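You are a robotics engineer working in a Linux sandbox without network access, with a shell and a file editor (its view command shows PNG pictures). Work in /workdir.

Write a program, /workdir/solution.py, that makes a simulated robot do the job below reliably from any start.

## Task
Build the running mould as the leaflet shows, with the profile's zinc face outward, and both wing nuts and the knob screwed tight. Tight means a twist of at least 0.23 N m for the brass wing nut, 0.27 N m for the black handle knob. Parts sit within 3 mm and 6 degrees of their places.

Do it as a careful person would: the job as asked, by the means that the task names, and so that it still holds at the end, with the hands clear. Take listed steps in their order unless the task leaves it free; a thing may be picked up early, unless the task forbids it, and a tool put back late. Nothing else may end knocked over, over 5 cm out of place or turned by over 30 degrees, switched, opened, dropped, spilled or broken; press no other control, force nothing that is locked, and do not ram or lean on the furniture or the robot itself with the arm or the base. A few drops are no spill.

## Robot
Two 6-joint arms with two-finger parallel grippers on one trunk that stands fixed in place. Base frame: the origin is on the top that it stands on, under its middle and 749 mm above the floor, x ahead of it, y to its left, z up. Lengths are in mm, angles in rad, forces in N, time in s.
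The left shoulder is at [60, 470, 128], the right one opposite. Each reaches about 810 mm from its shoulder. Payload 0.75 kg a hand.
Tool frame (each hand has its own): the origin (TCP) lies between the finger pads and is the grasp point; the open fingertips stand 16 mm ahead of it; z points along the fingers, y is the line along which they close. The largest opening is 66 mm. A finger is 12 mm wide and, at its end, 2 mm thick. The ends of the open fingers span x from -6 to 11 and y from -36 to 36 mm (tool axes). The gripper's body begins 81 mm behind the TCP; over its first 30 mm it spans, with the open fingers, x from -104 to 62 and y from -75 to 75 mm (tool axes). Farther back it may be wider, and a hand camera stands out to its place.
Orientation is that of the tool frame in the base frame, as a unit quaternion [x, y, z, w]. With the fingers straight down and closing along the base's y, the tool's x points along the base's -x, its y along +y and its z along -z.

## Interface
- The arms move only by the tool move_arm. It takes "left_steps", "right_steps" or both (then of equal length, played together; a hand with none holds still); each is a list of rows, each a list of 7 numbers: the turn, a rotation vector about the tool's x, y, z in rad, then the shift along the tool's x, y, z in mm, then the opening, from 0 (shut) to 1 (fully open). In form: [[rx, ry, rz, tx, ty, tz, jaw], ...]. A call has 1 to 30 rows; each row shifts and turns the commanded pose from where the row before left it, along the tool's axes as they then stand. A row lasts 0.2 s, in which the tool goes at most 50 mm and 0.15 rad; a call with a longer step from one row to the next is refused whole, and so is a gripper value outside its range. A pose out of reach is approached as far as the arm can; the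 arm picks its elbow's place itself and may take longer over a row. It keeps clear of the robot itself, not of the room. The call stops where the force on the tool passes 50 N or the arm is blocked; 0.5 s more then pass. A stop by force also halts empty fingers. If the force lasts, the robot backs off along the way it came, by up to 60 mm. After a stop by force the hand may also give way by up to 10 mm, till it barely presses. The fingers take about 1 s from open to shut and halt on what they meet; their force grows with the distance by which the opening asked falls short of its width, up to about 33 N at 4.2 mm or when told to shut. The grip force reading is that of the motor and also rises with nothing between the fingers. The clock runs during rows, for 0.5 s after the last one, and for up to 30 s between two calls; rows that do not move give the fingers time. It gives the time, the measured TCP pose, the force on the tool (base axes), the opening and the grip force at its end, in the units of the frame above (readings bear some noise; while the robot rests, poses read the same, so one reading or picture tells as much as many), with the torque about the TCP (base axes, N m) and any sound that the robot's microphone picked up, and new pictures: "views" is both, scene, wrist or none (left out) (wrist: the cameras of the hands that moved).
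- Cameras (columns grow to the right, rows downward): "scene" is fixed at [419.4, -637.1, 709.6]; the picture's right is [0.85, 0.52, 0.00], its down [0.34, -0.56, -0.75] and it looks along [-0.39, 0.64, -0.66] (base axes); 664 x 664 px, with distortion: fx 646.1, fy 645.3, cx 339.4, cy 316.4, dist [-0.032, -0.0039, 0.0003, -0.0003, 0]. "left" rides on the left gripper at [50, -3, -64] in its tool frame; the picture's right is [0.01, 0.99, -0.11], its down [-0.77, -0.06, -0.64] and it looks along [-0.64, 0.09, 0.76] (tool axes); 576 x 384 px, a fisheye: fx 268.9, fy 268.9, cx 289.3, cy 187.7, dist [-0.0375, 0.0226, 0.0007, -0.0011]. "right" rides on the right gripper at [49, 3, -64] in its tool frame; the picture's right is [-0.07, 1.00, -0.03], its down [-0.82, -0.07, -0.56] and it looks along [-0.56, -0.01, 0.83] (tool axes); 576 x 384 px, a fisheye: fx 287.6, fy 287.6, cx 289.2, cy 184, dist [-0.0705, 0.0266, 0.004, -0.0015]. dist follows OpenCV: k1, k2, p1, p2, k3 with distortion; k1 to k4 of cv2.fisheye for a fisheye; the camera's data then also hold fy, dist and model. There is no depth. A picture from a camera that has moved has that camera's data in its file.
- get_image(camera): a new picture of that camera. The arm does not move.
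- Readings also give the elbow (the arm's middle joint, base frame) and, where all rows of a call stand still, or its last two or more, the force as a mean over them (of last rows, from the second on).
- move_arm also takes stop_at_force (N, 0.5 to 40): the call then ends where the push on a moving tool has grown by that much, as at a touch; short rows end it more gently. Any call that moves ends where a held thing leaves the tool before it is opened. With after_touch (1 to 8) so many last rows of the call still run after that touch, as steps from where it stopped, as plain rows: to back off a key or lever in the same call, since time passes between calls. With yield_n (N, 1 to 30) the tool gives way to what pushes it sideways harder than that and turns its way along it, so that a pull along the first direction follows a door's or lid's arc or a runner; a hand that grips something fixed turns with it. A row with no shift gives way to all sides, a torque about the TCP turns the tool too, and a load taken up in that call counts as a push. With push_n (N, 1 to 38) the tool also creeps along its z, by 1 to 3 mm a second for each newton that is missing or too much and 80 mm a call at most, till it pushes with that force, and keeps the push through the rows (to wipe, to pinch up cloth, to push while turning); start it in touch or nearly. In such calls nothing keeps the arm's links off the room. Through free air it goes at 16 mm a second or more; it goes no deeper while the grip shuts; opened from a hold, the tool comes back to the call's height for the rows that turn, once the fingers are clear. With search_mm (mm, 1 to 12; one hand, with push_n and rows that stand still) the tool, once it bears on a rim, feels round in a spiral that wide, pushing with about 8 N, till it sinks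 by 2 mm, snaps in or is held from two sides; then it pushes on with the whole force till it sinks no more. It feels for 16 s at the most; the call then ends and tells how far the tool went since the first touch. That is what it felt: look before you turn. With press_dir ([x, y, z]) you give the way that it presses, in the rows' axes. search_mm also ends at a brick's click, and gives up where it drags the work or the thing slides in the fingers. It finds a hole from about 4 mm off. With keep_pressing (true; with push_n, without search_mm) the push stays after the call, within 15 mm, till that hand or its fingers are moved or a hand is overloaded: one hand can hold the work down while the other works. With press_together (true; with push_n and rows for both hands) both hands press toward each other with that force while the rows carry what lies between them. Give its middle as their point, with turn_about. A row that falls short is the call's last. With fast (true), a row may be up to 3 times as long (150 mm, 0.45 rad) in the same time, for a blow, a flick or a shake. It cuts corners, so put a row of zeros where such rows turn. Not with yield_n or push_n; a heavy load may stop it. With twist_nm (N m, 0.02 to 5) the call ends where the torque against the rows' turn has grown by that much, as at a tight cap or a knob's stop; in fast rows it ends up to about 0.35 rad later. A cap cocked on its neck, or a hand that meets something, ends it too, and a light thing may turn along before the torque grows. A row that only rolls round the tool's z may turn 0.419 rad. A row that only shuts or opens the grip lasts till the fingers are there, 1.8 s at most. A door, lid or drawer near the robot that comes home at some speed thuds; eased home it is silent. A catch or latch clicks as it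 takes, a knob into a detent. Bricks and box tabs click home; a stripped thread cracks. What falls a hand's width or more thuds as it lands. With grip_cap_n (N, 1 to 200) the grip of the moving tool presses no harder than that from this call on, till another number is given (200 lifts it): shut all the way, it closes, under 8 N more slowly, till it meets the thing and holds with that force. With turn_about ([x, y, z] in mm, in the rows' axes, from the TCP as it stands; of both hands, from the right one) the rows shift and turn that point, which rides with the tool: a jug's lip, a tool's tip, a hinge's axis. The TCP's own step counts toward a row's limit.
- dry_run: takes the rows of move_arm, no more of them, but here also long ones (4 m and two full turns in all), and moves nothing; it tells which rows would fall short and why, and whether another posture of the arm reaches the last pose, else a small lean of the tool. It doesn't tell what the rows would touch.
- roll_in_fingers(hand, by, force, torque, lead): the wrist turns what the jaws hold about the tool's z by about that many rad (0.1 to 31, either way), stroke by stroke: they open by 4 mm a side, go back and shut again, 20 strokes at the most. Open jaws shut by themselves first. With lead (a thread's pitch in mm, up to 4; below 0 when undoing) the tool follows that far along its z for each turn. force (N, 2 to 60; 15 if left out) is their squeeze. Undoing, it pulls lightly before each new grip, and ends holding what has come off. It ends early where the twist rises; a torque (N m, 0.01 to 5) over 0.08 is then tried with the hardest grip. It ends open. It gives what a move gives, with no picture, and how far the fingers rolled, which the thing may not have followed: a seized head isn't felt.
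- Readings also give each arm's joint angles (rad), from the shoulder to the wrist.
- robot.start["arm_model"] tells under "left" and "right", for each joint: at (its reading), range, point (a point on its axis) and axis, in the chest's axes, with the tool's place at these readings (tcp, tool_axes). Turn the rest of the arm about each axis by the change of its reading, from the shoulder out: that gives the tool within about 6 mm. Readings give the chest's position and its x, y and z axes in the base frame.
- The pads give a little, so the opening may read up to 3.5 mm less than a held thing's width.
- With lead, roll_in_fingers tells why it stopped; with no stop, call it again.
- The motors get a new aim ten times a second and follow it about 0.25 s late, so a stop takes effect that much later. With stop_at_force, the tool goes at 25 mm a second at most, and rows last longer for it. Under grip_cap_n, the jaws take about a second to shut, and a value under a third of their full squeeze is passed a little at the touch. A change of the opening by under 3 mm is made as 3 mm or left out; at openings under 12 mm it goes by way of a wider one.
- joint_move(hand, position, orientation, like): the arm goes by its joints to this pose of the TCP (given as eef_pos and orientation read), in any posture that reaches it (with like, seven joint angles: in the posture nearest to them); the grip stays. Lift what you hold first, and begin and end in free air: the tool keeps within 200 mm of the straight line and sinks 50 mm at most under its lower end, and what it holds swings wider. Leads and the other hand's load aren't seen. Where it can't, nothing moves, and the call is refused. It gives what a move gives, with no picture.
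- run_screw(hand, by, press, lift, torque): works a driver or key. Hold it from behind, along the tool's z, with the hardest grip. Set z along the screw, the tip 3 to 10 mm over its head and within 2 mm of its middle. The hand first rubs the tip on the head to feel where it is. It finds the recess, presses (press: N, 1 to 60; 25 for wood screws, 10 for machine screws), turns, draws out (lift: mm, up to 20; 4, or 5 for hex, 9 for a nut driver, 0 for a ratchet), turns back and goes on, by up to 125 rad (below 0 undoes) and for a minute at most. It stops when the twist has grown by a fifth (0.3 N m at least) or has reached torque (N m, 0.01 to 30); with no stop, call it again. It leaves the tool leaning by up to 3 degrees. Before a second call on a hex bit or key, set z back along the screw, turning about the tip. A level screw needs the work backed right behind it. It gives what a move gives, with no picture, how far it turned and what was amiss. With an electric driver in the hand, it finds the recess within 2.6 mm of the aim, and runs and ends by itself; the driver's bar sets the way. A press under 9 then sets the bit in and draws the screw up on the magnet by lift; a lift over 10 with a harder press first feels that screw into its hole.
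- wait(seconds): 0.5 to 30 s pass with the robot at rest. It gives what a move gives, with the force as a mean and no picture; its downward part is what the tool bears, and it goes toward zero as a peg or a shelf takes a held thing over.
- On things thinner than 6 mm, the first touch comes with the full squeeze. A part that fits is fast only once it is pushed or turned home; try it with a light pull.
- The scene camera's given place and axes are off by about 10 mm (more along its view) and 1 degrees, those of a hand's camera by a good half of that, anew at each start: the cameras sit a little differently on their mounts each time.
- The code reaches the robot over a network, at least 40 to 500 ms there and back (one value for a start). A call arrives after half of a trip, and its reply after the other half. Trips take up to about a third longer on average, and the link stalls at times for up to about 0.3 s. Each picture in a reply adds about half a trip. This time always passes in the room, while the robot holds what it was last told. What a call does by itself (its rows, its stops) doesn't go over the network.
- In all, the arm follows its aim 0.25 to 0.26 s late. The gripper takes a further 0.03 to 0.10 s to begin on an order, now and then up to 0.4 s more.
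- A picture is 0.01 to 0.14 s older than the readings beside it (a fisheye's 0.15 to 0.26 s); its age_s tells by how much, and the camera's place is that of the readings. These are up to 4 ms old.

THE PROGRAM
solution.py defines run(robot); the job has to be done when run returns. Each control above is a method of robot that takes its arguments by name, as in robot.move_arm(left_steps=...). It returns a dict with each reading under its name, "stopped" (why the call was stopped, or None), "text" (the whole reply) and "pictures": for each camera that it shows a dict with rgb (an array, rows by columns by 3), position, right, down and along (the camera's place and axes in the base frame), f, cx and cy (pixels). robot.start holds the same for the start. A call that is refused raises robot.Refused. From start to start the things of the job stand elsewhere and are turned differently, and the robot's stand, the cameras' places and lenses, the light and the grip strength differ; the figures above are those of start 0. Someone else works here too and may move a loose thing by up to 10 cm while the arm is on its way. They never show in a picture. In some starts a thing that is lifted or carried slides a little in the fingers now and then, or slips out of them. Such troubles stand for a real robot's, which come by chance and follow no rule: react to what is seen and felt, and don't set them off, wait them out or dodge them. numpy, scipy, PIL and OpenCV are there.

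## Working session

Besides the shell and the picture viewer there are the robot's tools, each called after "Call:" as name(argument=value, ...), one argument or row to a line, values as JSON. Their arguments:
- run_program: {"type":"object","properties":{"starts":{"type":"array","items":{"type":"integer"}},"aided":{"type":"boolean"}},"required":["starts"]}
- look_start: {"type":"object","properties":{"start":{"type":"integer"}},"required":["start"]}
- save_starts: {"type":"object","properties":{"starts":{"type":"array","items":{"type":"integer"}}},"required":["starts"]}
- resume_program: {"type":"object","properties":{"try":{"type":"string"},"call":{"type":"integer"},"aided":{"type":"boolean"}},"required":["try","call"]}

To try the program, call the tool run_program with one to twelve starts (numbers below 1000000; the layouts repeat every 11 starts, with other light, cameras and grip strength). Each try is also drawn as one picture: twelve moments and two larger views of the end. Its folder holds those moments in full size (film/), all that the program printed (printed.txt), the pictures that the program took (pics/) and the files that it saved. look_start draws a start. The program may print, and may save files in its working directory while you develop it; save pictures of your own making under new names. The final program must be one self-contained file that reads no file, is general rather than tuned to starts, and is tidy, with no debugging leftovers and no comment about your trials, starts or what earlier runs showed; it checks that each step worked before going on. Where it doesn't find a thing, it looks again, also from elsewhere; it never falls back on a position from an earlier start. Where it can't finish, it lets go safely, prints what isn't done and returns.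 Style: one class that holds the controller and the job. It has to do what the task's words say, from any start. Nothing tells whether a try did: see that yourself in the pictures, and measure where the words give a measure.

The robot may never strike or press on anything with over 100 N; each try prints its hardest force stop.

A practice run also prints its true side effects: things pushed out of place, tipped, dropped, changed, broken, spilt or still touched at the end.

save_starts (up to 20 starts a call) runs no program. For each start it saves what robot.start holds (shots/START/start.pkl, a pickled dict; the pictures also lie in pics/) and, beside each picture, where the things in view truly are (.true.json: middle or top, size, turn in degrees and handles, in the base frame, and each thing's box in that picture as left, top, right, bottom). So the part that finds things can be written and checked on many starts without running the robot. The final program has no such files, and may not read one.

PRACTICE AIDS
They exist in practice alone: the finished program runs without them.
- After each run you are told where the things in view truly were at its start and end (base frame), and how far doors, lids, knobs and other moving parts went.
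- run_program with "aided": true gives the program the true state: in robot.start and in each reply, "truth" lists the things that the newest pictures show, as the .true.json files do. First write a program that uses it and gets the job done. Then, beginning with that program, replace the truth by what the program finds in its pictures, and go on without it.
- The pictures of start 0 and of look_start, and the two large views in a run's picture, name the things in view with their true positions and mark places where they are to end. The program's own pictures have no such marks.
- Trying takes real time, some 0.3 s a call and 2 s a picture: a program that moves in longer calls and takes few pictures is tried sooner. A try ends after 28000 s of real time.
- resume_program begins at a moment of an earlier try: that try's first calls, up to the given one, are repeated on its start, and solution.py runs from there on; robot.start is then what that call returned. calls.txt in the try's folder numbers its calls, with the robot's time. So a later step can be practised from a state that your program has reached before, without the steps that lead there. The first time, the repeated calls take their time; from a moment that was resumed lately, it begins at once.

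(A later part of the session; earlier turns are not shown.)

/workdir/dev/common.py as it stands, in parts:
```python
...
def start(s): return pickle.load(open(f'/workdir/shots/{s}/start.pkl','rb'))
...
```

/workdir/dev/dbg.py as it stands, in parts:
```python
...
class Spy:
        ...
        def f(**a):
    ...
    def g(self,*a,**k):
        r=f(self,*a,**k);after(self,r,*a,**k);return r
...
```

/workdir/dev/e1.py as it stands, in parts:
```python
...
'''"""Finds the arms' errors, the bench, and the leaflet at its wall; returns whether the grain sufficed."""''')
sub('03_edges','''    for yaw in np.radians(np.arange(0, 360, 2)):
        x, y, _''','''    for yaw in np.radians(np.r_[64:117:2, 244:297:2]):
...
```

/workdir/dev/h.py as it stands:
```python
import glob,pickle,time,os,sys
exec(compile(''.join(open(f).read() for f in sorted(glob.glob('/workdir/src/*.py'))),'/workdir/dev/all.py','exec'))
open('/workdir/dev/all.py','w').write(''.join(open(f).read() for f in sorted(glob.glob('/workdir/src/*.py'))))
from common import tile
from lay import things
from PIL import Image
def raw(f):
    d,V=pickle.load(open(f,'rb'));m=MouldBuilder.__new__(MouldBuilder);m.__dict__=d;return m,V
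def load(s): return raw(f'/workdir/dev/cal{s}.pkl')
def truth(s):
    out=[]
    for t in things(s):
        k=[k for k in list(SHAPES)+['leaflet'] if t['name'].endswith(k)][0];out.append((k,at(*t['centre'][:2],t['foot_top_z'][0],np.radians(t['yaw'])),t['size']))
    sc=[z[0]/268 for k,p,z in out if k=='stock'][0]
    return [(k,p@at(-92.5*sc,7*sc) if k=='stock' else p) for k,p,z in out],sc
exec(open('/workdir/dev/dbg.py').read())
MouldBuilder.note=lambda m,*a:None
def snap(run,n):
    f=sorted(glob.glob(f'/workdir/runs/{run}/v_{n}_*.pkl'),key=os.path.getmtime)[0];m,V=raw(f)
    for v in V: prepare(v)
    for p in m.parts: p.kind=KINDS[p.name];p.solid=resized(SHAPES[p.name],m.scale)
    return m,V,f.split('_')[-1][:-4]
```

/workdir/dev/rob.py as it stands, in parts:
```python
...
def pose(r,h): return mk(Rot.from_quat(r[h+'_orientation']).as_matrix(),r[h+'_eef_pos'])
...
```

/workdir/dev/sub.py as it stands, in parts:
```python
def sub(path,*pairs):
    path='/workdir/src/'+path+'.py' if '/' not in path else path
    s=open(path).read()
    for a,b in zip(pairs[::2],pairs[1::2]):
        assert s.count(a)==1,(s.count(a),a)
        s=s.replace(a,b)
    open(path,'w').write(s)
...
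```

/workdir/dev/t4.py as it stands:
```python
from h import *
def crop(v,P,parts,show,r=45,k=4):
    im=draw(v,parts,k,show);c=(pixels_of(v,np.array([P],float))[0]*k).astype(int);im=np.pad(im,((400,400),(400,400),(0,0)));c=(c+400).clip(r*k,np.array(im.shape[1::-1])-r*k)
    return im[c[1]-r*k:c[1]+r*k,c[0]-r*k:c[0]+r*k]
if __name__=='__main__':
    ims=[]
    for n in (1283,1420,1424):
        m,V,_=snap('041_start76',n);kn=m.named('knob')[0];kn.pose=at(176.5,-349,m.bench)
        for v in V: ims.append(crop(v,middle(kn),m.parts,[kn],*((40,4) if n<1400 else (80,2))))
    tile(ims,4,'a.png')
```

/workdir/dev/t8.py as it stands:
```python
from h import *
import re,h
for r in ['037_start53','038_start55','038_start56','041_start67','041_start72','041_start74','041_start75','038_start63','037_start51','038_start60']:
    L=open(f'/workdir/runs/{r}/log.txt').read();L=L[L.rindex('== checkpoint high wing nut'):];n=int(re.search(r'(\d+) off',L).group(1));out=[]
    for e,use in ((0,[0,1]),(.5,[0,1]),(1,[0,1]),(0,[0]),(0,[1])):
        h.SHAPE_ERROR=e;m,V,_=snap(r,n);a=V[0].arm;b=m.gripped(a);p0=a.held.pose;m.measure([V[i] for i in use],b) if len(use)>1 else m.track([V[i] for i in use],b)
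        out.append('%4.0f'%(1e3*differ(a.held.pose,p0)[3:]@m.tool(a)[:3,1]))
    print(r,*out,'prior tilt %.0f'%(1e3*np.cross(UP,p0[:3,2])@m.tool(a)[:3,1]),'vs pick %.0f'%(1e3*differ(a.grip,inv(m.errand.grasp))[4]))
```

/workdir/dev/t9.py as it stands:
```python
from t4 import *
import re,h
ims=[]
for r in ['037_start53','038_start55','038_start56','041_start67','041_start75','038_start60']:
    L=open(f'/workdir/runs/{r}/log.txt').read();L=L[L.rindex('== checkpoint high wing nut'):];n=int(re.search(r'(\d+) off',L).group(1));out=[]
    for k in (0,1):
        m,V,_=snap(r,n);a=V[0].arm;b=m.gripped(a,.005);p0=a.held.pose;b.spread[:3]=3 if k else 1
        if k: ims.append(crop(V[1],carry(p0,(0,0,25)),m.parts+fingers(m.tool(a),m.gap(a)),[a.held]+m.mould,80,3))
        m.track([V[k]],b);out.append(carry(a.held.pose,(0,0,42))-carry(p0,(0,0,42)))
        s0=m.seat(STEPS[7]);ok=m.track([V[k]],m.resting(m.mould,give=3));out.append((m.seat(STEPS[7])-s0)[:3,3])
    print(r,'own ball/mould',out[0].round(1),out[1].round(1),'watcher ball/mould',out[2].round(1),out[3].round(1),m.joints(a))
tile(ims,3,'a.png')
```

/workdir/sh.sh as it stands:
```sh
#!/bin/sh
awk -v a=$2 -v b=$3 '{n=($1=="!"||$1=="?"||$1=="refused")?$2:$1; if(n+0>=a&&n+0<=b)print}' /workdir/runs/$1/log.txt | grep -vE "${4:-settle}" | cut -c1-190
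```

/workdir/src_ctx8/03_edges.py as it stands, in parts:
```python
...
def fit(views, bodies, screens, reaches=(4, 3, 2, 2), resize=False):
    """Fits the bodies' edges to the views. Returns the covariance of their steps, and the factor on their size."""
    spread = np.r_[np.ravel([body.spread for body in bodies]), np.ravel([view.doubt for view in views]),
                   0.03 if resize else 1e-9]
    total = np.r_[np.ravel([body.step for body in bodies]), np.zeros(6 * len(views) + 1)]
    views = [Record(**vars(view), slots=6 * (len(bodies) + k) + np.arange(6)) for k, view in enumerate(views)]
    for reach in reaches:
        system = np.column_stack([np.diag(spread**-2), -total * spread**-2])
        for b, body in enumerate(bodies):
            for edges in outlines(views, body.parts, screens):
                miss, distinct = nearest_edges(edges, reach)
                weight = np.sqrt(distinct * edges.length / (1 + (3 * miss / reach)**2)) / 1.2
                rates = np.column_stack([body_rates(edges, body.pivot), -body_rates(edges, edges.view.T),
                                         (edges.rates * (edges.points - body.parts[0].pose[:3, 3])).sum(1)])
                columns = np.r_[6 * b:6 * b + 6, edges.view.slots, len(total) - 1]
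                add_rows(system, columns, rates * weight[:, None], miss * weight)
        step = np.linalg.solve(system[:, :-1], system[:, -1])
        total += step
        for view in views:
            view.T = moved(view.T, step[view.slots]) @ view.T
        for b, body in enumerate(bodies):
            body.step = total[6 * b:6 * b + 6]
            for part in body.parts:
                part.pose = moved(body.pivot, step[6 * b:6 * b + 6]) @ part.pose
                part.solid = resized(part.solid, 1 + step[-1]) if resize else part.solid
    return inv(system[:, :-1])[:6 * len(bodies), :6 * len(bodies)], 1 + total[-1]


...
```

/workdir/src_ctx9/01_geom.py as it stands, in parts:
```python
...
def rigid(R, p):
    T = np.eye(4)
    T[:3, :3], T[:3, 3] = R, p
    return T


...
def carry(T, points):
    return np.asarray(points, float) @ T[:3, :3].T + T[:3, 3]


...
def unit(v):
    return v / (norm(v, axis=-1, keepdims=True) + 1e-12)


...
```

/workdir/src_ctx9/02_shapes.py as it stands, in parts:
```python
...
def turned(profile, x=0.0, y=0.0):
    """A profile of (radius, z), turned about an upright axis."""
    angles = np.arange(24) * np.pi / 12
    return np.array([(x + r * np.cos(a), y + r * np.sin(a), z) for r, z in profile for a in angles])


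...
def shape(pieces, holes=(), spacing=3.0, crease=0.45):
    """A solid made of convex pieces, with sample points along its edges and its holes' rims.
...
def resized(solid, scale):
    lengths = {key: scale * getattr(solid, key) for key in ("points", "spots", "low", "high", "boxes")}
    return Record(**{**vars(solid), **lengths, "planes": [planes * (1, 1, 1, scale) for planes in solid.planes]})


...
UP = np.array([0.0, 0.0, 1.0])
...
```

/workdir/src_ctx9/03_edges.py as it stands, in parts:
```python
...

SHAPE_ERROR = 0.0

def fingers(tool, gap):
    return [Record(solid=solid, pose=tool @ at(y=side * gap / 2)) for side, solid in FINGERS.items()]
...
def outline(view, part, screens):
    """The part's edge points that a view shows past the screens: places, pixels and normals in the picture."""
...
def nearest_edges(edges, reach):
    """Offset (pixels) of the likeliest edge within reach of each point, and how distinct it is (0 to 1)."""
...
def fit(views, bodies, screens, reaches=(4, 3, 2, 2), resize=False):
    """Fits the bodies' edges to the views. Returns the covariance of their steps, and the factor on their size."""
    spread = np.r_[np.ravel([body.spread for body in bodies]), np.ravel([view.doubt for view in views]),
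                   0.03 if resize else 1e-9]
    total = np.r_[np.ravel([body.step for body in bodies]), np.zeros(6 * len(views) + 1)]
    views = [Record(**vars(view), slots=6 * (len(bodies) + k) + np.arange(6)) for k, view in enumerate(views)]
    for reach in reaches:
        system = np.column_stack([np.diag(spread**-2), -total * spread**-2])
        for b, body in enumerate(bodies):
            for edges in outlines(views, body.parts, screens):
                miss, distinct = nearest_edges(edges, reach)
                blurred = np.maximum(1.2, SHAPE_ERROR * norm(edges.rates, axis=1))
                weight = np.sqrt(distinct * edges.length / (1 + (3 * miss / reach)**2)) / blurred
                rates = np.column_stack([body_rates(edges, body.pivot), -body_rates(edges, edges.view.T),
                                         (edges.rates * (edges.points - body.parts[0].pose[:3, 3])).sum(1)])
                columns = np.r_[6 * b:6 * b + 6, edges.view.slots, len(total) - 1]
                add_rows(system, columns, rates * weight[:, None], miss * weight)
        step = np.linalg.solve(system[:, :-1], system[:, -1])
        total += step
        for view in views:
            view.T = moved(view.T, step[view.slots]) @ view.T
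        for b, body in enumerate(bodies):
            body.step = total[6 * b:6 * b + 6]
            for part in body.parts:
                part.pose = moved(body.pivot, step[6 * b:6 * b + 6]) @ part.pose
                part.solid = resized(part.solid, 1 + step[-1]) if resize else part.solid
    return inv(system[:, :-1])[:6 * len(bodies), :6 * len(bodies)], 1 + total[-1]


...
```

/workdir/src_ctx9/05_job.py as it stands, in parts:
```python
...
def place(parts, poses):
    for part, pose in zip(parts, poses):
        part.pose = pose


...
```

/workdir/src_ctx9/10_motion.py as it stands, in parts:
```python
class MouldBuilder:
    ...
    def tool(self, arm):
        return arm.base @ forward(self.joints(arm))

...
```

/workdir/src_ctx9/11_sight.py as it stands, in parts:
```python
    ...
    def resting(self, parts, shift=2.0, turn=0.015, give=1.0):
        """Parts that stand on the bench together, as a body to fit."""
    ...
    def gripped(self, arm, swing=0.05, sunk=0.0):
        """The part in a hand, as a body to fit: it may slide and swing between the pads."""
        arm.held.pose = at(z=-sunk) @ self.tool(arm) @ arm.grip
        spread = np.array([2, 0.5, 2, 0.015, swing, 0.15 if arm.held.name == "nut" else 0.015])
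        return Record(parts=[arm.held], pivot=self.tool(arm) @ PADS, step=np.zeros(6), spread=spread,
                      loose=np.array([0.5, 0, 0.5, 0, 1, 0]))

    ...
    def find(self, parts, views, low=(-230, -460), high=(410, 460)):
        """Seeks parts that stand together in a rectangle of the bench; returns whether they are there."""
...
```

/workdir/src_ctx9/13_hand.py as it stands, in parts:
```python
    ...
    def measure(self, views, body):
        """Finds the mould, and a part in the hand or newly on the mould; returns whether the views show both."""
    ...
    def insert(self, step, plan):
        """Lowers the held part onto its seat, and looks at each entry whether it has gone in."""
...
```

```bash
cd /workdir && ls runs/041_start75 | head -100 | tr '\n' ' '; echo; ls runs/041_start68 | grep ck_ | tr '\n' ' '; df -h . | tail -1; du -sh runs
```

```text
calls.txt ck_1045.pkl ck_1052.pkl ck_1162.pkl ck_1415.pkl ck_1540.pkl ck_1547.pkl ck_1679.pkl ck_1810.pkl ck_1940.pkl ck_2069.pkl ck_2200.pkl ck_2325.pkl ck_264.pkl ck_363.pkl ck_370.pkl ck_428.pkl ck_435.pkl ck_510.pkl ck_517.pkl ck_592.pkl ck_599.pkl ck_659.pkl ck_666.pkl ck_718.pkl ck_842.pkl ck_92.pkl ck_975.pkl err.txt film film.png log.txt pics printed.txt solution.py v_1010_nut.pkl v_1016_nut.pkl v_1028_nut.pkl v_1036_nut.pkl v_1045_nut.pkl v_1052_nut.pkl v_1058_slipper.pkl v_1062_slipper.pkl v_1079_slipper.pkl v_1083_slipper.pkl v_1162_nut.pkl v_1168_knob.pkl v_1172_knob.pkl v_1186_knob.pkl v_1197_knob.pkl v_1205_knob.pkl v_1219_knob.pkl v_1229_knob.pkl v_1236_knob.pkl v_1241_knob.pkl v_1247_knob.pkl v_1255_knob.pkl v_1265_knob.pkl v_1273_knob.pkl v_1280_knob.pkl v_1294_knob.pkl v_1300_knob.pkl v_1308_knob.pkl v_1315_knob.pkl v_1320_knob.pkl v_1330_knob.pkl v_1337_knob.pkl v_1346_knob.pkl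 v_1356_knob.pkl v_1366_knob.pkl v_1372_knob.pkl v_1381_knob.pkl v_1386_knob.pkl v_1396_knob.pkl v_1406_knob.pkl v_1414_knob.pkl v_1425_knob.pkl v_1440_knob.pkl v_1457_slipper.pkl v_1474_knob.pkl v_1491_knob.pkl v_1497_knob.pkl v_1511_knob.pkl v_1524_knob.pkl v_1532_knob.pkl v_1540_knob.pkl v_1547_knob.pkl v_1573_slipper.pkl v_1591_knob.pkl v_1703_slipper.pkl v_1722_knob.pkl v_1832_slipper.pkl v_1852_knob.pkl v_1963_slipper.pkl v_1981_knob.pkl v_2092_slipper.pkl v_2111_knob.pkl v_2222_slipper.pkl v_2237_knob.pkl v_224_slipper.pkl 
ck_1008.pkl ck_1014.pkl ck_1020.pkl ck_1026.pkl ck_1032.pkl ck_1038.pkl ck_1044.pkl ck_1050.pkl ck_189.pkl ck_293.pkl ck_300.pkl ck_373.pkl ck_380.pkl ck_470.pkl ck_477.pkl ck_567.pkl ck_574.pkl ck_598.pkl ck_725.pkl ck_732.pkl ck_739.pkl ck_847.pkl ck_873.pkl ck_93.pkl /dev/vda        252G   28G   54G  35% /
26G	runs
```

```bash
cd /workdir && ./sh.sh 041_start75 1162 1330 'settle|follow' | head -120
```

```text
  1162 rest True 2 [0.1 0.3 0.6]
  1162 == checkpoint high wing nut t 2038.40 cpu 141
  1176 lower [161.7 376.2 25.3] [1.5 -1.6 3.4]
  1177 lower [161.9 375.9 20.5] [1.2 -0.9 5.4]
  1178 lower [162.2 375.5 16.0] [1.0 -0.8 3.9]
  1179 lower [161.5 376.2 10.3] [0.9 -0.2 2.9]
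  1180 lower [161.6 376.0 5.6] [0.7 -2.7 3.9]
  1181 lower [161.4 375.8 0.9] [0.5 -1.2 3.1]
  1182 lower [161.6 375.7 -1.0] [0.5 -1.2 4.1]
  1183 grip 34.80 37.59 32.80
  1186 TRUE knob [162.0, 377.0, 73.0] yaw 91.00 tilt 1
  1186 sunk -2.13
  1186 take knob None left tilt 20.00 0.67
  1193 watcher True [99.4 65.3 -18.3]
  1195 TRUE knob [61.0, -113.0, 155.0] yaw -159.00 tilt 0
  1197 off [2.3 0.9 22.0] [-40.4 37.8 5.1]
  1203 TRUE knob [61.0, -111.0, 147.0] yaw -159.00 tilt 3
  1205 off [-1.5 -0.8 14.0] [11.3 -6.2 1.0]
  1217 TRUE knob [61.0, -112.0, 151.0] yaw -159.00 tilt 3
  1219 off [-0.4 0.5 17.5] [1.4 1.6 -1.0]
  1229 off [-0.1 0.2 15.0] [3.7 -3.5 2.4]
  1230 lower [63.4 -109.4 9.2] [1.0 -10.2 11.6]
  1231 lower [62.9 -109.8 9.1] [0.6 -9.5 14.6]
  1236 off [-2.6 -2.0 13.7] [44.2 -24.8 -5.3]
  1239 TRUE knob [61.0, -111.0, 162.0] yaw -159.00 tilt 5
  1241 off [-2.8 -1.1 29.3] [36.5 -26.0 -8.4]
  1247 off [1.0 0.9 17.4] [0.5 -2.5 2.3]
  1255 off [-0.6 0.4 14.6] [8.3 -9.9 -0.1]
  1265 off [0.8 0.8 17.8] [-7.0 1.7 2.8]
  1266 lower [63.8 -109.2 9.1] [1.1 -10.5 10.3]
  1267 lower [63.4 -110.1 9.2] [0.6 -9.3 11.8]
  1268 lower [63.0 -110.7 8.8] [0.1 -7.6 13.9]
  1271 TRUE knob [60.0, -111.0, 147.0] yaw -159.00 tilt 6
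  1273 off [-2.4 -1.5 13.7] [45.4 -24.6 -2.4]
  1276 watcher True [136.7 1.8 -33.6]
  1280 off [-1.3 -0.0 28.3] [19.2 -30.8 -10.1]
  1294 off [0.2 0.7 17.2] [11.2 -4.1 3.7]
  1300 off [-0.8 1.0 15.7] [15.2 -9.5 2.9]
  1306 TRUE knob [61.0, -114.0, 150.0] yaw -159.00 tilt 2
  1308 off [0.7 1.1 17.8] [-2.9 7.6 3.2]
  1309 lower [64.7 -110.2 10.1] [1.3 -10.2 11.0]
  1310 lower [64.5 -111.3 10.1] [2.4 -7.9 12.0]
  1315 off [-2.1 -0.3 13.7] [39.9 -20.5 -5.9]
  1318 TRUE knob [61.0, -113.0, 158.0] yaw -159.00 tilt 4
  1320 off [-1.9 1.0 25.2] [33.6 -34.4 -10.9]
  1330 off [0.8 0.7 15.3] [-1.7 5.3 -6.1]
```

```bash
cd /workdir && ./sh.sh 041_start75 1400 1600 'settle' | head -120; cat dev/dbg.py
```

```text
  1404 TRUE knob [58.0, -111.0, 149.0] yaw -159.00 tilt 2
  1406 follow knob 2 0.76 [-0.1 -0.3 0.2 -0.4 0.1 -0.2]
  1406 follow slipper 2 0.77 [-0.1 0.1 -0.0 -0.0 0.1 -0.0]
  1406 off [1.4 0.8 16.1] [3.7 5.4 0.7]
  1407 lower [62.7 -107.9 8.7] [3.1 -8.0 9.1]
  1408 lower [62.1 -109.2 8.5] [2.2 -7.5 10.6]
  1409 lower [61.6 -109.8 8.2] [0.6 -8.0 11.8]
  1412 TRUE slipper [167.0, 14.0, 58.0] yaw -132.00 tilt 0
  1412 TRUE brace [145.0, -75.0, 101.0] yaw 21.00 tilt 0
  1412 TRUE brace [79.0, -18.0, 89.0] yaw -103.00 tilt 0
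  1412 TRUE knob [57.0, -109.0, 143.0] yaw -159.00 tilt 6
  1414 follow knob 2 0.77 [0.1 0.2 -0.1 0.3 -5.8 0.3]
  1414 follow slipper 2 0.77 [-1.5 -0.3 -0.2 -0.0 0.1 -0.9]
  1414 off [-1.4 1.4 10.6] [84.8 -62.7 5.6]
  1415 MISHAP the knob doesn't go in
  1415 == checkpoint mishap t 2384.00 cpu 170
  1425 TRUE knob [164.0, 375.0, 64.0] yaw 92.00 tilt 2
  1425 follow knob 1 0.95 [-0.3 0.7 -0.5 0.1 0.1 -0.0]
  1425 follow knob 1 0.94 [3.0 1.0 -3.9 0.2 0.3 -0.0]
  1425 follow knob 1 0.35 [2.1 0.3 -4.0 0.1 0.1 -0.0]
  1425 follow knob 1 0.98 [-0.0 0.1 0.0 0.0 0.0 0.0]
  1432 lower [162.3 373.8 10.8] [1.3 -0.9 2.6]
  1433 lower [162.1 373.9 6.4] [1.1 -0.2 2.1]
  1434 lower [161.6 374.5 4.2] [0.8 -0.9 17.0]
  1440 TRUE knob [162.0, 378.0, 26.0] yaw 92.00 tilt 0
  1440 follow knob 1 1.00 [1.2 0.5 -1.5 -0.0 0.0 0.0]
  1457 follow slipper 4 0.92 [0.2 0.7 0.2 -0.0 -0.0 0.1]
  1457 relocated slipper [167.0 16.5 -1.1 -131.3]
  1474 follow knob 4 0.94 [-0.5 0.3 0.1 -0.0 -0.0 -0.0]
  1474 relocated knob [160.5 379.8 -1.2 0.0]
  1491 follow knob 1 1.36 [0.6 -0.3 -0.5 0.0 0.0 0.0]
  1497 follow knob 1 1.36 [0.2 -0.1 -0.2 0.0 0.0 -0.0]
  1501 lower [163.0 375.6 26.4] [1.6 -1.2 3.3]
  1502 lower [162.9 375.5 22.1] [1.6 -0.6 3.8]
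  1503 lower [162.8 375.6 16.9] [1.6 -1.3 4.3]
  1504 lower [162.3 375.7 11.8] [1.1 -0.3 3.8]
  1505 lower [162.5 375.8 6.5] [0.2 -2.1 2.7]
  1506 lower [162.4 375.9 1.4] [1.4 -1.4 3.0]
  1507 lower [162.4 375.8 0.4] [1.3 -1.6 3.7]
  1508 grip 34.90 37.59 32.60
  1511 TRUE knob [163.0, 377.0, 72.0] yaw 92.00 tilt 0
  1511 follow knob 1 1.40 [0.3 0.4 -0.9 0.1 -0.2 -0.0]
  1511 follow knob 1 1.38 [2.0 0.3 -5.5 0.0 -0.3 -0.0]
  1511 follow knob 1 0.64 [-3.1 -0.4 -3.9 -0.1 -0.3 0.1]
  1511 follow knob 1 1.40 [0.0 0.1 -0.0 0.1 -0.1 -0.0]
  1511 sunk -0.79
  1511 take knob None left tilt 20.00 0.61
  1520 watcher True [142.7 11.4 -41.6]
  1522 TRUE knob [58.0, -109.0, 156.0] yaw -159.00 tilt 0
  1524 follow knob 2 0.82 [0.1 0.0 -0.1 0.2 0.4 0.1]
  1524 follow slipper 2 0.77 [-0.5 -0.6 0.3 0.1 0.0 -0.1]
  1524 off [2.1 1.2 23.5] [-29.0 16.0 -0.9]
  1530 TRUE knob [59.0, -107.0, 150.0] yaw -159.00 tilt 2
  1532 follow knob 2 0.78 [-0.1 -0.4 0.3 0.2 -1.4 0.2]
  1532 follow slipper 2 0.84 [0.0 0.2 0.3 0.1 0.0 0.0]
  1532 off [-0.1 0.1 17.3] [3.7 -0.1 -0.4]
  1533 lower [62.1 -103.1 9.6] [0.7 -3.3 4.4]
  1534 lower [62.1 -103.6 3.5] [1.5 -12.0 11.2]
  1535 lower [62.0 -103.6 3.5] [1.5 -10.6 12.4]
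  1538 TRUE knob [58.0, -107.0, 140.0] yaw -159.00 tilt 1
  1540 follow knob 2 0.91 [-0.6 -0.0 0.4 -0.3 1.9 -0.1]
  1540 follow slipper 2 0.86 [-0.3 0.1 0.3 -0.0 0.0 -0.2]
  1540 off [0.6 -0.3 7.0] [-7.1 28.2 6.7]
  1540 == checkpoint inserted knob t 2587.30 cpu 178
  1547 follow knob 2 0.74 [-0.3 -1.2 2.2 0.3 -0.3 -0.0]
  1547 follow knob 2 0.88 [-0.1 -0.1 -0.9 -0.2 -0.1 0.0]
  1547 follow knob 2 0.94 [0.0 -0.2 -0.5 -0.1 -0.1 0.0]
  1547 follow slipper 2 0.88 [0.3 -0.1 -0.1 0.1 -0.0 0.1]
  1547 rest True 2 [0.4 -0.1 5.9]
  1547 == checkpoint before screw t 2600.50 cpu 179
  1547 MISHAP the hands have no room to screw the knob
  1547 == checkpoint mishap t 2600.50 cpu 179
  1573 follow slipper 4 0.94 [0.2 0.1 0.4 -0.1 -0.1 0.0]
  1573 relocated slipper [167.0 16.6 -0.9 -131.2]
  1591 follow knob 4 0.02 [-4.3 0.7 -0.1 -0.0 -0.0 -0.0]
  1591 follow knob 4 0.00 [0.0 0.0 0.0 0.0 0.0 0.0]
  1591 follow knob 4 0.06 [0.4 -0.9 0.0 -0.0 0.0 -0.0]
  1591 follow knob 4 0.37 [-0.7 0.7 -0.2 -0.0 -0.0 0.0]
  1591 follow knob 4 0.07 [-0.0 1.1 -0.1 -0.0 -0.0 -0.0]
  1591 follow knob 4 0.10 [3.2 -1.1 0.0 0.0 0.0 -0.0]
  1591 follow knob 4 0.01 [2.1 1.7 0.1 -0.0 0.0 0.0]
  1591 find knob False [-157.6 -197.5 -1.4 0.0]
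"""development hooks: logging, overlays, checkpoints.  exec'd after the sources."""
import pickle as _pk, time as _time, os as _os
from PIL import Image as _Image
np.set_printoptions(precision=2, suppress=True, linewidth=200)
DEG=np.array([1,1,1,57.3,57.3,57.3])
def draw(v,parts,k=2,show=None):
    im=cv2.resize((255*(v.lens['rgb']/255)**.7*(.7+.3*v.mask[...,None])).astype(np.uint8),None,fx=k,fy=k,interpolation=cv2.INTER_CUBIC)
    for e in outlines([v],show or parts,parts):
        for p in ((e.pixels+.5)*k-.5).round().astype(int): im[p[1],p[0]]=(0,255,255)
    return im
def slim(v): return Record(**{k:x for k,x in vars(v).items() if k not in('tone','slope','edges','mask')})
class Spy:
    def __init__(s,r,n=0): s.r=r;s.n=n;s.Refused=r.Refused;s.start=r.start;s.truth=None
    def __getattr__(s,k):
        def f(**a):
            s.n+=1
            try: r=getattr(s.r,k)(**a)
            except s.Refused as e: print('   refused',s.n,k,str(e)[:200],file=open('log.txt','a'));raise
            s.truth=r.get('truth',s.truth)
            if r.get('stopped') and 'as much as was asked' not in r['stopped']: print('   !',s.n,k,r['stopped'][:200],file=open('log.txt','a'))
            extra=[l for l in r['text'].split('\n') if not l.startswith(('t:','left','right','chest','stopped','truth','stops so far'))]
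            if extra and k not in('get_image','dry_run'): print('   ?',s.n,k,' | '.join(extra)[:300],file=open('log.txt','a'))
            return r
        return f
def hook(name,after):
    f=getattr(MouldBuilder,name)
    def g(self,*a,**k):
        r=f(self,*a,**k);after(self,r,*a,**k);return r
    setattr(MouldBuilder,name,g)
def xyzt(T): return np.r_[T[:3,3],np.degrees(yaw_of(T))].round(1)
def ckpt(m,tag):
    d=dict(m.__dict__,robot=None,views=None);_pk.dump((d,m.robot.n),open(f'ck_{m.robot.n}.pkl','wb'));m.note('== checkpoint',tag,'t',m.reply['t'],'cpu %.0f'%_time.process_time())
def restore(robot,f):
    d,n=_pk.load(open(f,'rb'));m=MouldBuilder.__new__(MouldBuilder);m.__dict__=d;m.robot=Spy(robot,n) if robot else None
    m.__dict__.setdefault('held_off',{})
    if len(m.fixtures)>2: m.__dict__.setdefault('walls',WALLS+(200,0)*np.sign(WALLS)*(WALLS*m.fixtures[2].pose[0,3]<0))
    for p in m.parts: p.kind=KINDS[p.name];p.solid=resized(SHAPES[p.name],m.scale)
    return m
```

```bash
cd /workdir/dev && time python3 t9.py && time python3 t8.py
```

```text
037_start53 own ball/mould [ 0.4 -0.1  0.1] [-0.5 -0.3 -0.7] watcher ball/mould [-0.5  1.4 -2. ] [-0.1 -0.8 -0.3] [-1.43  0.58  0.95 -0.28  1.38 -2.28]
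038_start55 own ball/mould [ 0.5  0.  -0.4] [ 0.3  0.3 -0.3] watcher ball/mould [-1.  -1.5 -0.3] [ 0.2 -0.4 -0.4] [-1.46  0.55  0.99 -0.21  1.31 -2.48]
038_start56 own ball/mould [ 0.5  1.1 -1.2] [0.  0.6 0.4] watcher ball/mould [ 0.4  0.1 -1.8] [-0.3  0.2 -0.5] [-1.45  0.59  0.92 -0.14  1.48 -2.51]
041_start67 own ball/mould [-0.2 -0.1 -0.6] [-0.4 -0.8 -0.3] watcher ball/mould [ 1.   0.1 -4.1] [-0.  -1.2 -0.7] [-1.56  0.67  0.88 -0.28  1.14 -2.56]
041_start75 own ball/mould [0.1 0.  0.3] [-0.5  0.6 -0.6] watcher ball/mould [-0.6 -1.8 -0.5] [-0.  -0.4 -1. ] [-1.47  0.66  0.83 -0.26  1.4  -2.34]
038_start60 own ball/mould [ 0.2  0.8 -0.5] [0.5 0.5 0.1] watcher ball/mould [-0.2 -1.3 -0.3] [ 0.8 -0.2 -0.7] [-1.46  0.66  0.81 -0.11  1.51 -2.52]
037_start53   33   40   40   -4   47 prior tilt -5 vs pick -19
038_start55   49   51   49   -9   11 prior tilt 0 vs pick -14
038_start56  -80   36  -28   38    5 prior tilt 3 vs pick -29
041_start67   65   58   42   15  -22 prior tilt -4 vs pick -7
041_start72   31   21   15   -5   -7 prior tilt 6 vs pick -12
041_start74   28   26   22   -6   13 prior tilt 2 vs pick -6
041_start75   55   54   46  -28   -6 prior tilt -0 vs pick -18
038_start63   26   32   31  -25    7 prior tilt -2 vs pick -29
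037_start51   25   25   20   25   -2 prior tilt 2 vs pick -22
038_start60   -1   -2    4  -12   -3 prior tilt -1 vs pick -19
real	0m6.564s
user	0m6.502s
sys	0m0.188s

real	0m29.198s
user	0m29.278s
sys	0m0.104s
```

View /workdir/dev/a.png

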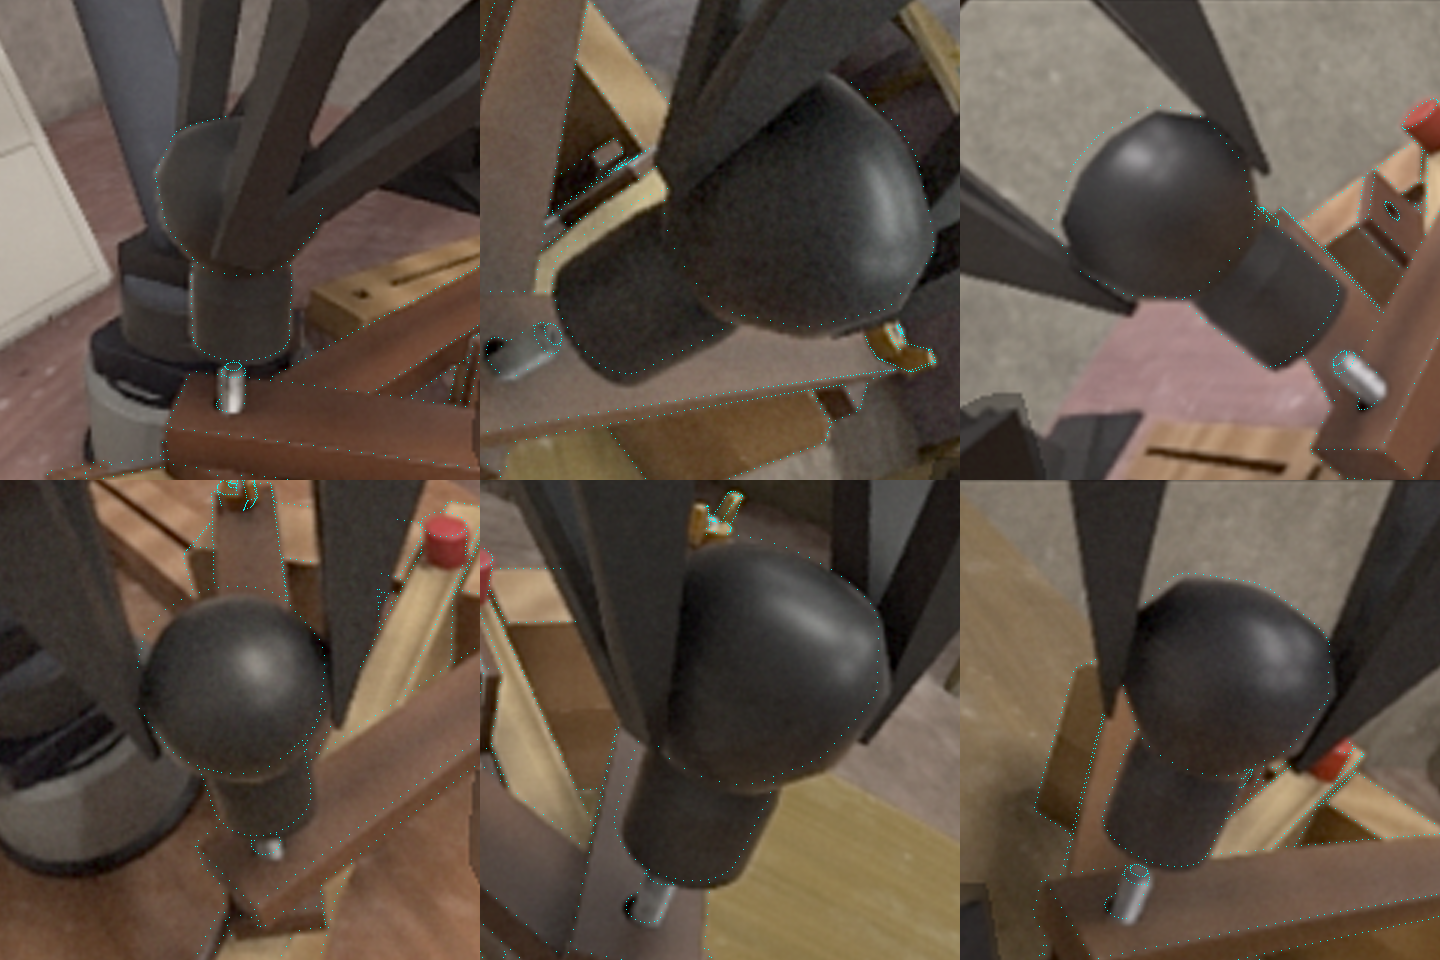

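```bash
cd /workdir && python3 - <<'E'
import sys;sys.path.insert(0,'dev')
from sub import *
sub('03_edges',"SHAPE_ERROR = 0.0\n\n","\n","""                blurred = np.maximum(1.2, SHAPE_ERROR * norm(edges.rates, axis=1))
                weight = np.sqrt(distinct * edges.length / (1 + (3 * miss / reach)**2)) / blurred
""","""                weight = np.sqrt(distinct * edges.length / (1 + (3 * miss / reach)**2)) / 1.2
""")
E
head -5 src/03_edges.py
cat > dev/k1.py <<'E'
from t4 import *
import re,h
R=sorted(os.path.basename(os.path.dirname(f)) for f in glob.glob('/workdir/runs/0[34]*/log.txt') if os.path.basename(os.path.dirname(f))[:3] in('031','037','038','041'))
def cases():
    for r in R:
        L=open(f'/workdir/runs/{r}/log.txt').read()
        if '== checkpoint high wing nut' not in L: continue
        L=L[L.rindex('== checkpoint high wing nut'):];g=re.search(r'(\d+) off',L)
        if g:
            t=re.findall(r'TRUE knob (\[.*\]) yaw \S+ tilt (\d+)',L[:g.start()])
            yield r,int(g.group(1)),t[-1] if t else None,len(re.findall(r' off ',L[:L.find('inserted knob')]))
if __name__=='__main__':
  for r,n,t,cnt in cases():
    m,V,_=snap(r,n);a=V[0].arm;T=m.tool(a);p=a.held
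    pick=T@inv(m.errand.grasp);p0=T@a.grip
    tilt=lambda P:1e3*np.cross(UP,P[:3,2])@T[:3,1]
    m.measure(V,m.gripped(a));p1=p.pose
    eye=carry(inv(T),V[1].T[:3,3])
    print(r,'grip tilt %3.0f'%np.degrees(np.arcsin(T[2,0])),'pick %4.0f own %4.0f joint %4.0f'%(tilt(pick),tilt(p0),tilt(p1)),'true',t and t[1],'looks',cnt,'eye',eye.round(0),'mid-true',(carry(p1,(0,0,27.5*m.scale))-eval(t[0])).round(1) if t else '')
E
cd dev && time python3 k1.py
```

```text
# ---------------------------------------------------------------- edges in pictures


def fingers(tool, gap):
    return [Record(solid=solid, pose=tool @ at(y=side * gap / 2)) for side, solid in FINGERS.items()]
031_start33 grip tilt  -0 pick   -7 own   -3 joint    0 true 1 looks 3 eye [110.  76. -36.] mid-true [ 3.1 -0.   1.2]
031_start34 grip tilt   0 pick    0 own    2 joint    7 true 2 looks 3 eye [134. 103. -10.] mid-true [-0.1  1.5  0.6]
031_start35 grip tilt  -1 pick  -10 own    0 joint    5 true 1 looks 2 eye [  37. -124.  -19.] mid-true [-2.   0.4 -0.5]
031_start36 grip tilt   1 pick   20 own    4 joint    7 true 0 looks 4 eye [-130.  -73.  -22.] mid-true [1.2 3.9 0.1]
031_start37 grip tilt  -1 pick  -13 own   -4 joint   -8 true 1 looks 6 eye [183.  98. -20.] mid-true [ 4.  -0.9  0.9]
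031_start38 grip tilt  10 pick    6 own  -10 joint  -21 true 2 looks 13 eye [170.  38.   6.] mid-true [1.3 2.2 0.3]
031_start39 grip tilt   1 pick   16 own   -1 joint    2 true 1 looks 3 eye [ 133. -116.    6.] mid-true [-1.4  2.3  0.6]
031_start40 grip tilt   1 pick   17 own   -3 joint   14 true 1 looks 2 eye [171. -63.  -3.] mid-true [ 0.1 -1.9  0.3]
031_start41 grip tilt  10 pick    1 own   -7 joint    9 true 0 looks 2 eye [-161.  -38.  -48.] mid-true [ 1.8 -2.  -1.3]
031_start42 grip tilt  21 pick   23 own   -3 joint   41 true 0 looks 5 eye [136.  25. -16.] mid-true [1.4 1.3 0.3]
031_start43 grip tilt  -0 pick   -5 own   -1 joint   -8 true 1 looks 2 eye [ 51. 183.  -6.] mid-true [-2.   0.1 -0. ]
037_start44 grip tilt   1 pick   16 own   -2 joint   21 true 1 looks 4 eye [ 111. -149.   -9.] mid-true [3.4 0.2 1.3]
037_start45 grip tilt  -0 pick   -8 own   -2 joint  -17 true 1 looks 3 eye [  74. -116.  -35.] mid-true [0.6 1.7 0.6]
037_start46 grip tilt  -0 pick   -8 own   -5 joint   -2 true 1 looks 3 eye [ 123. -136.  -32.] mid-true [-2.3 -0.7  0.2]
037_start47 grip tilt   1 pick   16 own   -3 joint    2 true 0 looks 3 eye [202. -76.  -3.] mid-true [0.2 2.2 1. ]
037_start48 grip tilt   0 pick    3 own    4 joint    6 true 0 looks 3 eye [ 161. -100.   -9.] mid-true [ 5.  -1.2  0.3]
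037_start50 grip tilt  21 pick   12 own   -1 joint    9 true 1 looks 3 eye [ -12. -170.  -57.] mid-true [-0.7  2.4  0.4]
037_start51 grip tilt   1 pick   24 own    2 joint   27 true 1 looks 3 eye [211.   9.   2.] mid-true [ 0.2 -0.7  1.1]
037_start52 grip tilt  11 pick   11 own   -5 joint   -3 true 1 looks 4 eye [ 118. -122.   14.] mid-true [ 0.5 -0.  -0.6]
037_start53 grip tilt  21 pick   15 own   -5 joint   33 true 1 looks 6 eye [  67. -156.  -34.] mid-true [0.8 1.5 0.7]
037_start54 grip tilt  20 pick    4 own   -1 joint  -77 true 4 looks 4 eye [  81. -136.  -41.] mid-true [-1.8 -1.2 -1.6]
038_start55 grip tilt  21 pick   14 own    0 joint   50 true 2 looks 8 eye [103.  78.   0.] mid-true [2.9 0.7 0.8]
038_start56 grip tilt  12 pick   32 own    3 joint   40 true 1 looks 6 eye [159.  -9.  13.] mid-true [1.5 1.8 0.8]
038_start57 grip tilt  -1 pick  -12 own    1 joint   -7 true 2 looks 3 eye [-126.  -70.  -28.] mid-true [-3.3 -0.4 -0.3]
038_start58 grip tilt   1 pick   16 own   -3 joint    8 true 0 looks 2 eye [-91. 148. -24.] mid-true [0.6 2.  1. ]
038_start59 grip tilt   1 pick   15 own    4 joint    5 true 1 looks 4 eye [  2. 170. -72.] mid-true [ 4.9 -0.4  1.6]
038_start60 grip tilt  11 pick   17 own   -1 joint   -2 true 1 looks 2 eye [135.  27. -22.] mid-true [ 1.3  2.7 -0.2]
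038_start61 grip tilt  -9 pick   21 own   -2 joint   -3 true 1 looks 4 eye [-116.   67.  -26.] mid-true [0.6 1.8 0.7]
038_start62 grip tilt   0 pick    5 own   -3 joint    4 true 0 looks 3 eye [111. 127.   3.] mid-true [ 0.6 -1.7  0.3]
038_start63 grip tilt  22 pick   26 own   -2 joint  -60 true 1 looks 5 eye [143.  -4. -43.] mid-true [-0.1 -0.  -0.4]
038_start64 grip tilt  21 pick   22 own    0 joint   17 true 1 looks 3 eye [132. -31. -48.] mid-true [ 2.1  1.  -0.9]
038_start65 grip tilt   1 pick   11 own   -2 joint   -3 true 1 looks 4 eye [ 71. 148.  -0.] mid-true [-1.7  0.4  0.2]
041_start66 grip tilt  -0 pick   -9 own   -2 joint   -1 true 1 looks 2 eye [135. -56. -11.] mid-true [ 3.6 -0.7  1.1]
041_start67 grip tilt  30 pick    3 own   -4 joint   61 true 1 looks 6 eye [150. -10. -29.] mid-true [ 1.3 -0.3  2.2]
041_start69 grip tilt   0 pick    7 own   -1 joint    6 true 0 looks 4 eye [203. -81. -43.] mid-true [-0.2  2.9  0.2]
041_start70 grip tilt  -1 pick  -16 own    1 joint  -22 true 1 looks 3 eye [ 117. -132.  -13.] mid-true [4.6 0.1 1.6]
041_start71 grip tilt   0 pick    5 own   -6 joint   21 true 1 looks 3 eye [ -61. -126.  -48.] mid-true [ 0.3  2.2 -0.7]
041_start72 grip tilt  31 pick   18 own    6 joint   37 true 1 looks 3 eye [126.  22.  19.] mid-true [-1.2  2.   0.4]
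041_start73 grip tilt -20 pick    6 own   -6 joint   10 true 2 looks 6 eye [-98. -74. -26.] mid-true [-0.2 -1.2  0.5]
041_start74 grip tilt  30 pick    7 own    2 joint   30 true 2 looks 3 eye [125.  78. -31.] mid-true [-0.6 -0.2 -1.6]
041_start75 grip tilt  21 pick   18 own   -0 joint   55 true 0 looks 30 eye [ 99.  65. -18.] mid-true [0.2 1.4 1.2]
real	0m36.521s
user	0m36.421s
sys	0m0.129s
```

```bash
cd /workdir/dev && cat > k2.py <<'E'
from k1 import *
import matplotlib
E
python3 -c "import matplotlib" ; cat > k2.py <<'E'
from k1 import *
def make(neck,ball): return shape([turned(neck), turned(ball)], spacing=2.0, crease=1.0)
C=[]
for r,n,t,cnt in cases():
    m,V,_=snap(r,n);a=V[0].arm
    for v in V: v.lens=dict(v.lens,rgb=None)
    for x in m.arms: x.lens=None
    C.append((r,m,V,a,[p.pose for p in m.parts]))
def trial(neck,ball,swing=.004,show=True):
    S=make(neck,ball);rows=[];out=[]
    for r,m,V,a,poses in C:
        place(m.parts,poses);p=a.held;p.solid=resized(S,m.scale);T=m.tool(a);g=a.grip
        a.grip=rigid(inv(m.errand.grasp)[:3,:3],0*UP);a.grip[:3,3]=carry(g,(0,0,42*m.scale))-a.grip[:3,2]*42*m.scale
        b=m.gripped(a,swing);a.grip=g;p0=p.pose;mo=m.resting(m.mould,give=2)
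        W=[Record(**vars(v)) for v in V];W[1].doubt=W[1].doubt/5
        fit(W,[b,mo],m.parts,(8,6,4,3,3,2,2))
        out.append((np.degrees(np.arcsin(T[2,0])),b.step[4]*1e3,*(carry(inv(T)@p.pose,(0,0,42*m.scale))-carry(inv(m.errand.grasp),(0,0,42*m.scale)))))
        for k,v in enumerate(W):
            e=outline(v,p,m.parts);miss,d=nearest_edges(e,4);nrm=unit(e.rates)@p.pose[:3,:3];P=S.points[e.index]
            sgn=np.sign((nrm*S.normals[e.index].sum(1)).sum(1));mm=miss/norm(e.rates,axis=1)*sgn;el=np.degrees(np.arcsin(nrm[:,2]*sgn))
            rows+=[(k,P[i,2],el[i],mm[i]) for i in np.flatnonzero(d>.6)]
    A=np.array(rows);out=np.array(out)
    if show:
      for name,sel in(('ball',A[:,1]>22.5),('neck',A[:,1]<21.5)):
        for k in(0,1):
            print(name,k,' '.join('%d:%.2f(%d)'%(e,np.median(B[:,3]),len(B)) for e in range(-70,81,10) if len(B:=A[sel&(A[:,0]==k)&(abs(A[:,2]-e)<5)])>8))
    return out
if __name__=='__main__':
    o=trial([(11.8, 0), (11.8, 16), (11, 22)], [(11, 22), (17, 31), (19, 42), (15, 51), (4, 55)])
    print(o[o[:,0].argsort()].round(1))
E
time python3 k2.py
```

```text
ball 0 -30:0.06(25) -20:-0.05(208) -10:0.07(408) 0:0.01(96) 10:0.16(60) 20:0.34(279) 30:-0.04(205) 40:0.02(247) 50:0.08(135) 60:0.15(22)
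ball 1 -30:-0.04(340) -20:0.05(21) -10:0.22(298) 0:0.28(16) 10:-0.84(11) 20:0.25(256) 30:-0.10(16) 40:-0.33(28) 50:-0.26(44) 60:0.07(70) 70:0.12(349) 80:-0.20(79)
neck 0 -20:0.00(173) -10:-0.03(291) 0:0.06(155)
neck 1 -70:0.19(178) -60:0.10(140) -50:0.23(153) -40:0.26(119) -30:0.10(88) -20:-0.07(62) -10:-0.19(63) 0:-0.13(692) 10:-0.10(201)
[[-19.7   1.3  -0.4   0.6  -0.7]
 [ -8.8  -2.3  -0.6   0.3  -2.3]
 [ -0.9  -1.    0.3   0.6  -0.7]
 [ -0.7  -0.3   0.2   0.4  -0.9]
 [ -0.7  -0.4   0.6   0.8  -0.6]
 [ -0.6   1.1   1.3   0.2  -5.1]
 [ -0.5   2.2   1.4   0.6  -0.2]
 [ -0.4  -2.   -0.3   0.4  -0.2]
 [ -0.4   1.3   0.4   0.5  -3. ]
 [ -0.4   2.7  -0.5   0.8  -1.3]
 [ -0.3  -0.   -1.2   0.7  -2.5]
 [  0.   -1.4  -1.4  -0.2   0.7]
 [  0.2  -1.3  -0.4   0.2  -0.7]
 [  0.3   0.3  -0.8   0.6  -1.6]
 [  0.3   0.9   1.    0.5  -1. ]
 [  0.4   0.2  -0.2   0.6  -0.5]
 [  0.7  -3.4  -0.3   0.8  -1.4]
 [  0.9  -1.8  -1.1   0.6   2.2]
 [  0.9  -1.4  -1.7   0.6  -1.6]
 [  0.9   1.1   0.5   0.3  -3.4]
 [  0.9  -1.9   0.8   0.4  -2.3]
 [  0.9  -2.8  -1.5   0.6  -0.9]
 [  1.   -0.   -1.2   1.   -0.1]
 [  1.2  -2.   -1.    0.5  -0.7]
 [  1.4   1.8   0.9   0.3   0.5]
 [ 10.1   0.8  -1.3   0.3  -1.7]
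 [ 10.4  -1.1   1.4  -0.1  -0.6]
 [ 10.6  -0.2  -1.4   0.6  -0.6]
 [ 11.   -0.5  -0.3   0.2  -1.8]
 [ 11.8   1.9  -1.4   0.1  -0.3]
 [ 20.3   0.6   0.6   0.8  -1.8]
 [ 20.7   0.5  -0.7   0.5  -0.8]
 [ 20.8   3.7   0.5   0.   -2. ]
 [ 20.8   1.4  -1.8   0.2  -1.7]
 [ 21.    3.6  -0.2   0.1  -1.6]
 [ 21.3   0.2   0.5   0.2  -1.8]
 [ 21.3   0.6  -1.8  -0.2  -0.2]
 [ 21.5   0.5  -1.4   0.4   0.3]
 [ 30.2   0.9   0.7   0.   -0.6]
 [ 30.4   2.1  -1.3   0.2  -3.5]
 [ 31.    0.3   0.1  -0.   -2.7]]Traceback (most recent call last):
  File "<string>", line 1, in <module>
    import matplotlib
ModuleNotFoundError: No module named 'matplotlib'

real	0m16.027s
user	0m15.900s
sys	0m0.323s
```

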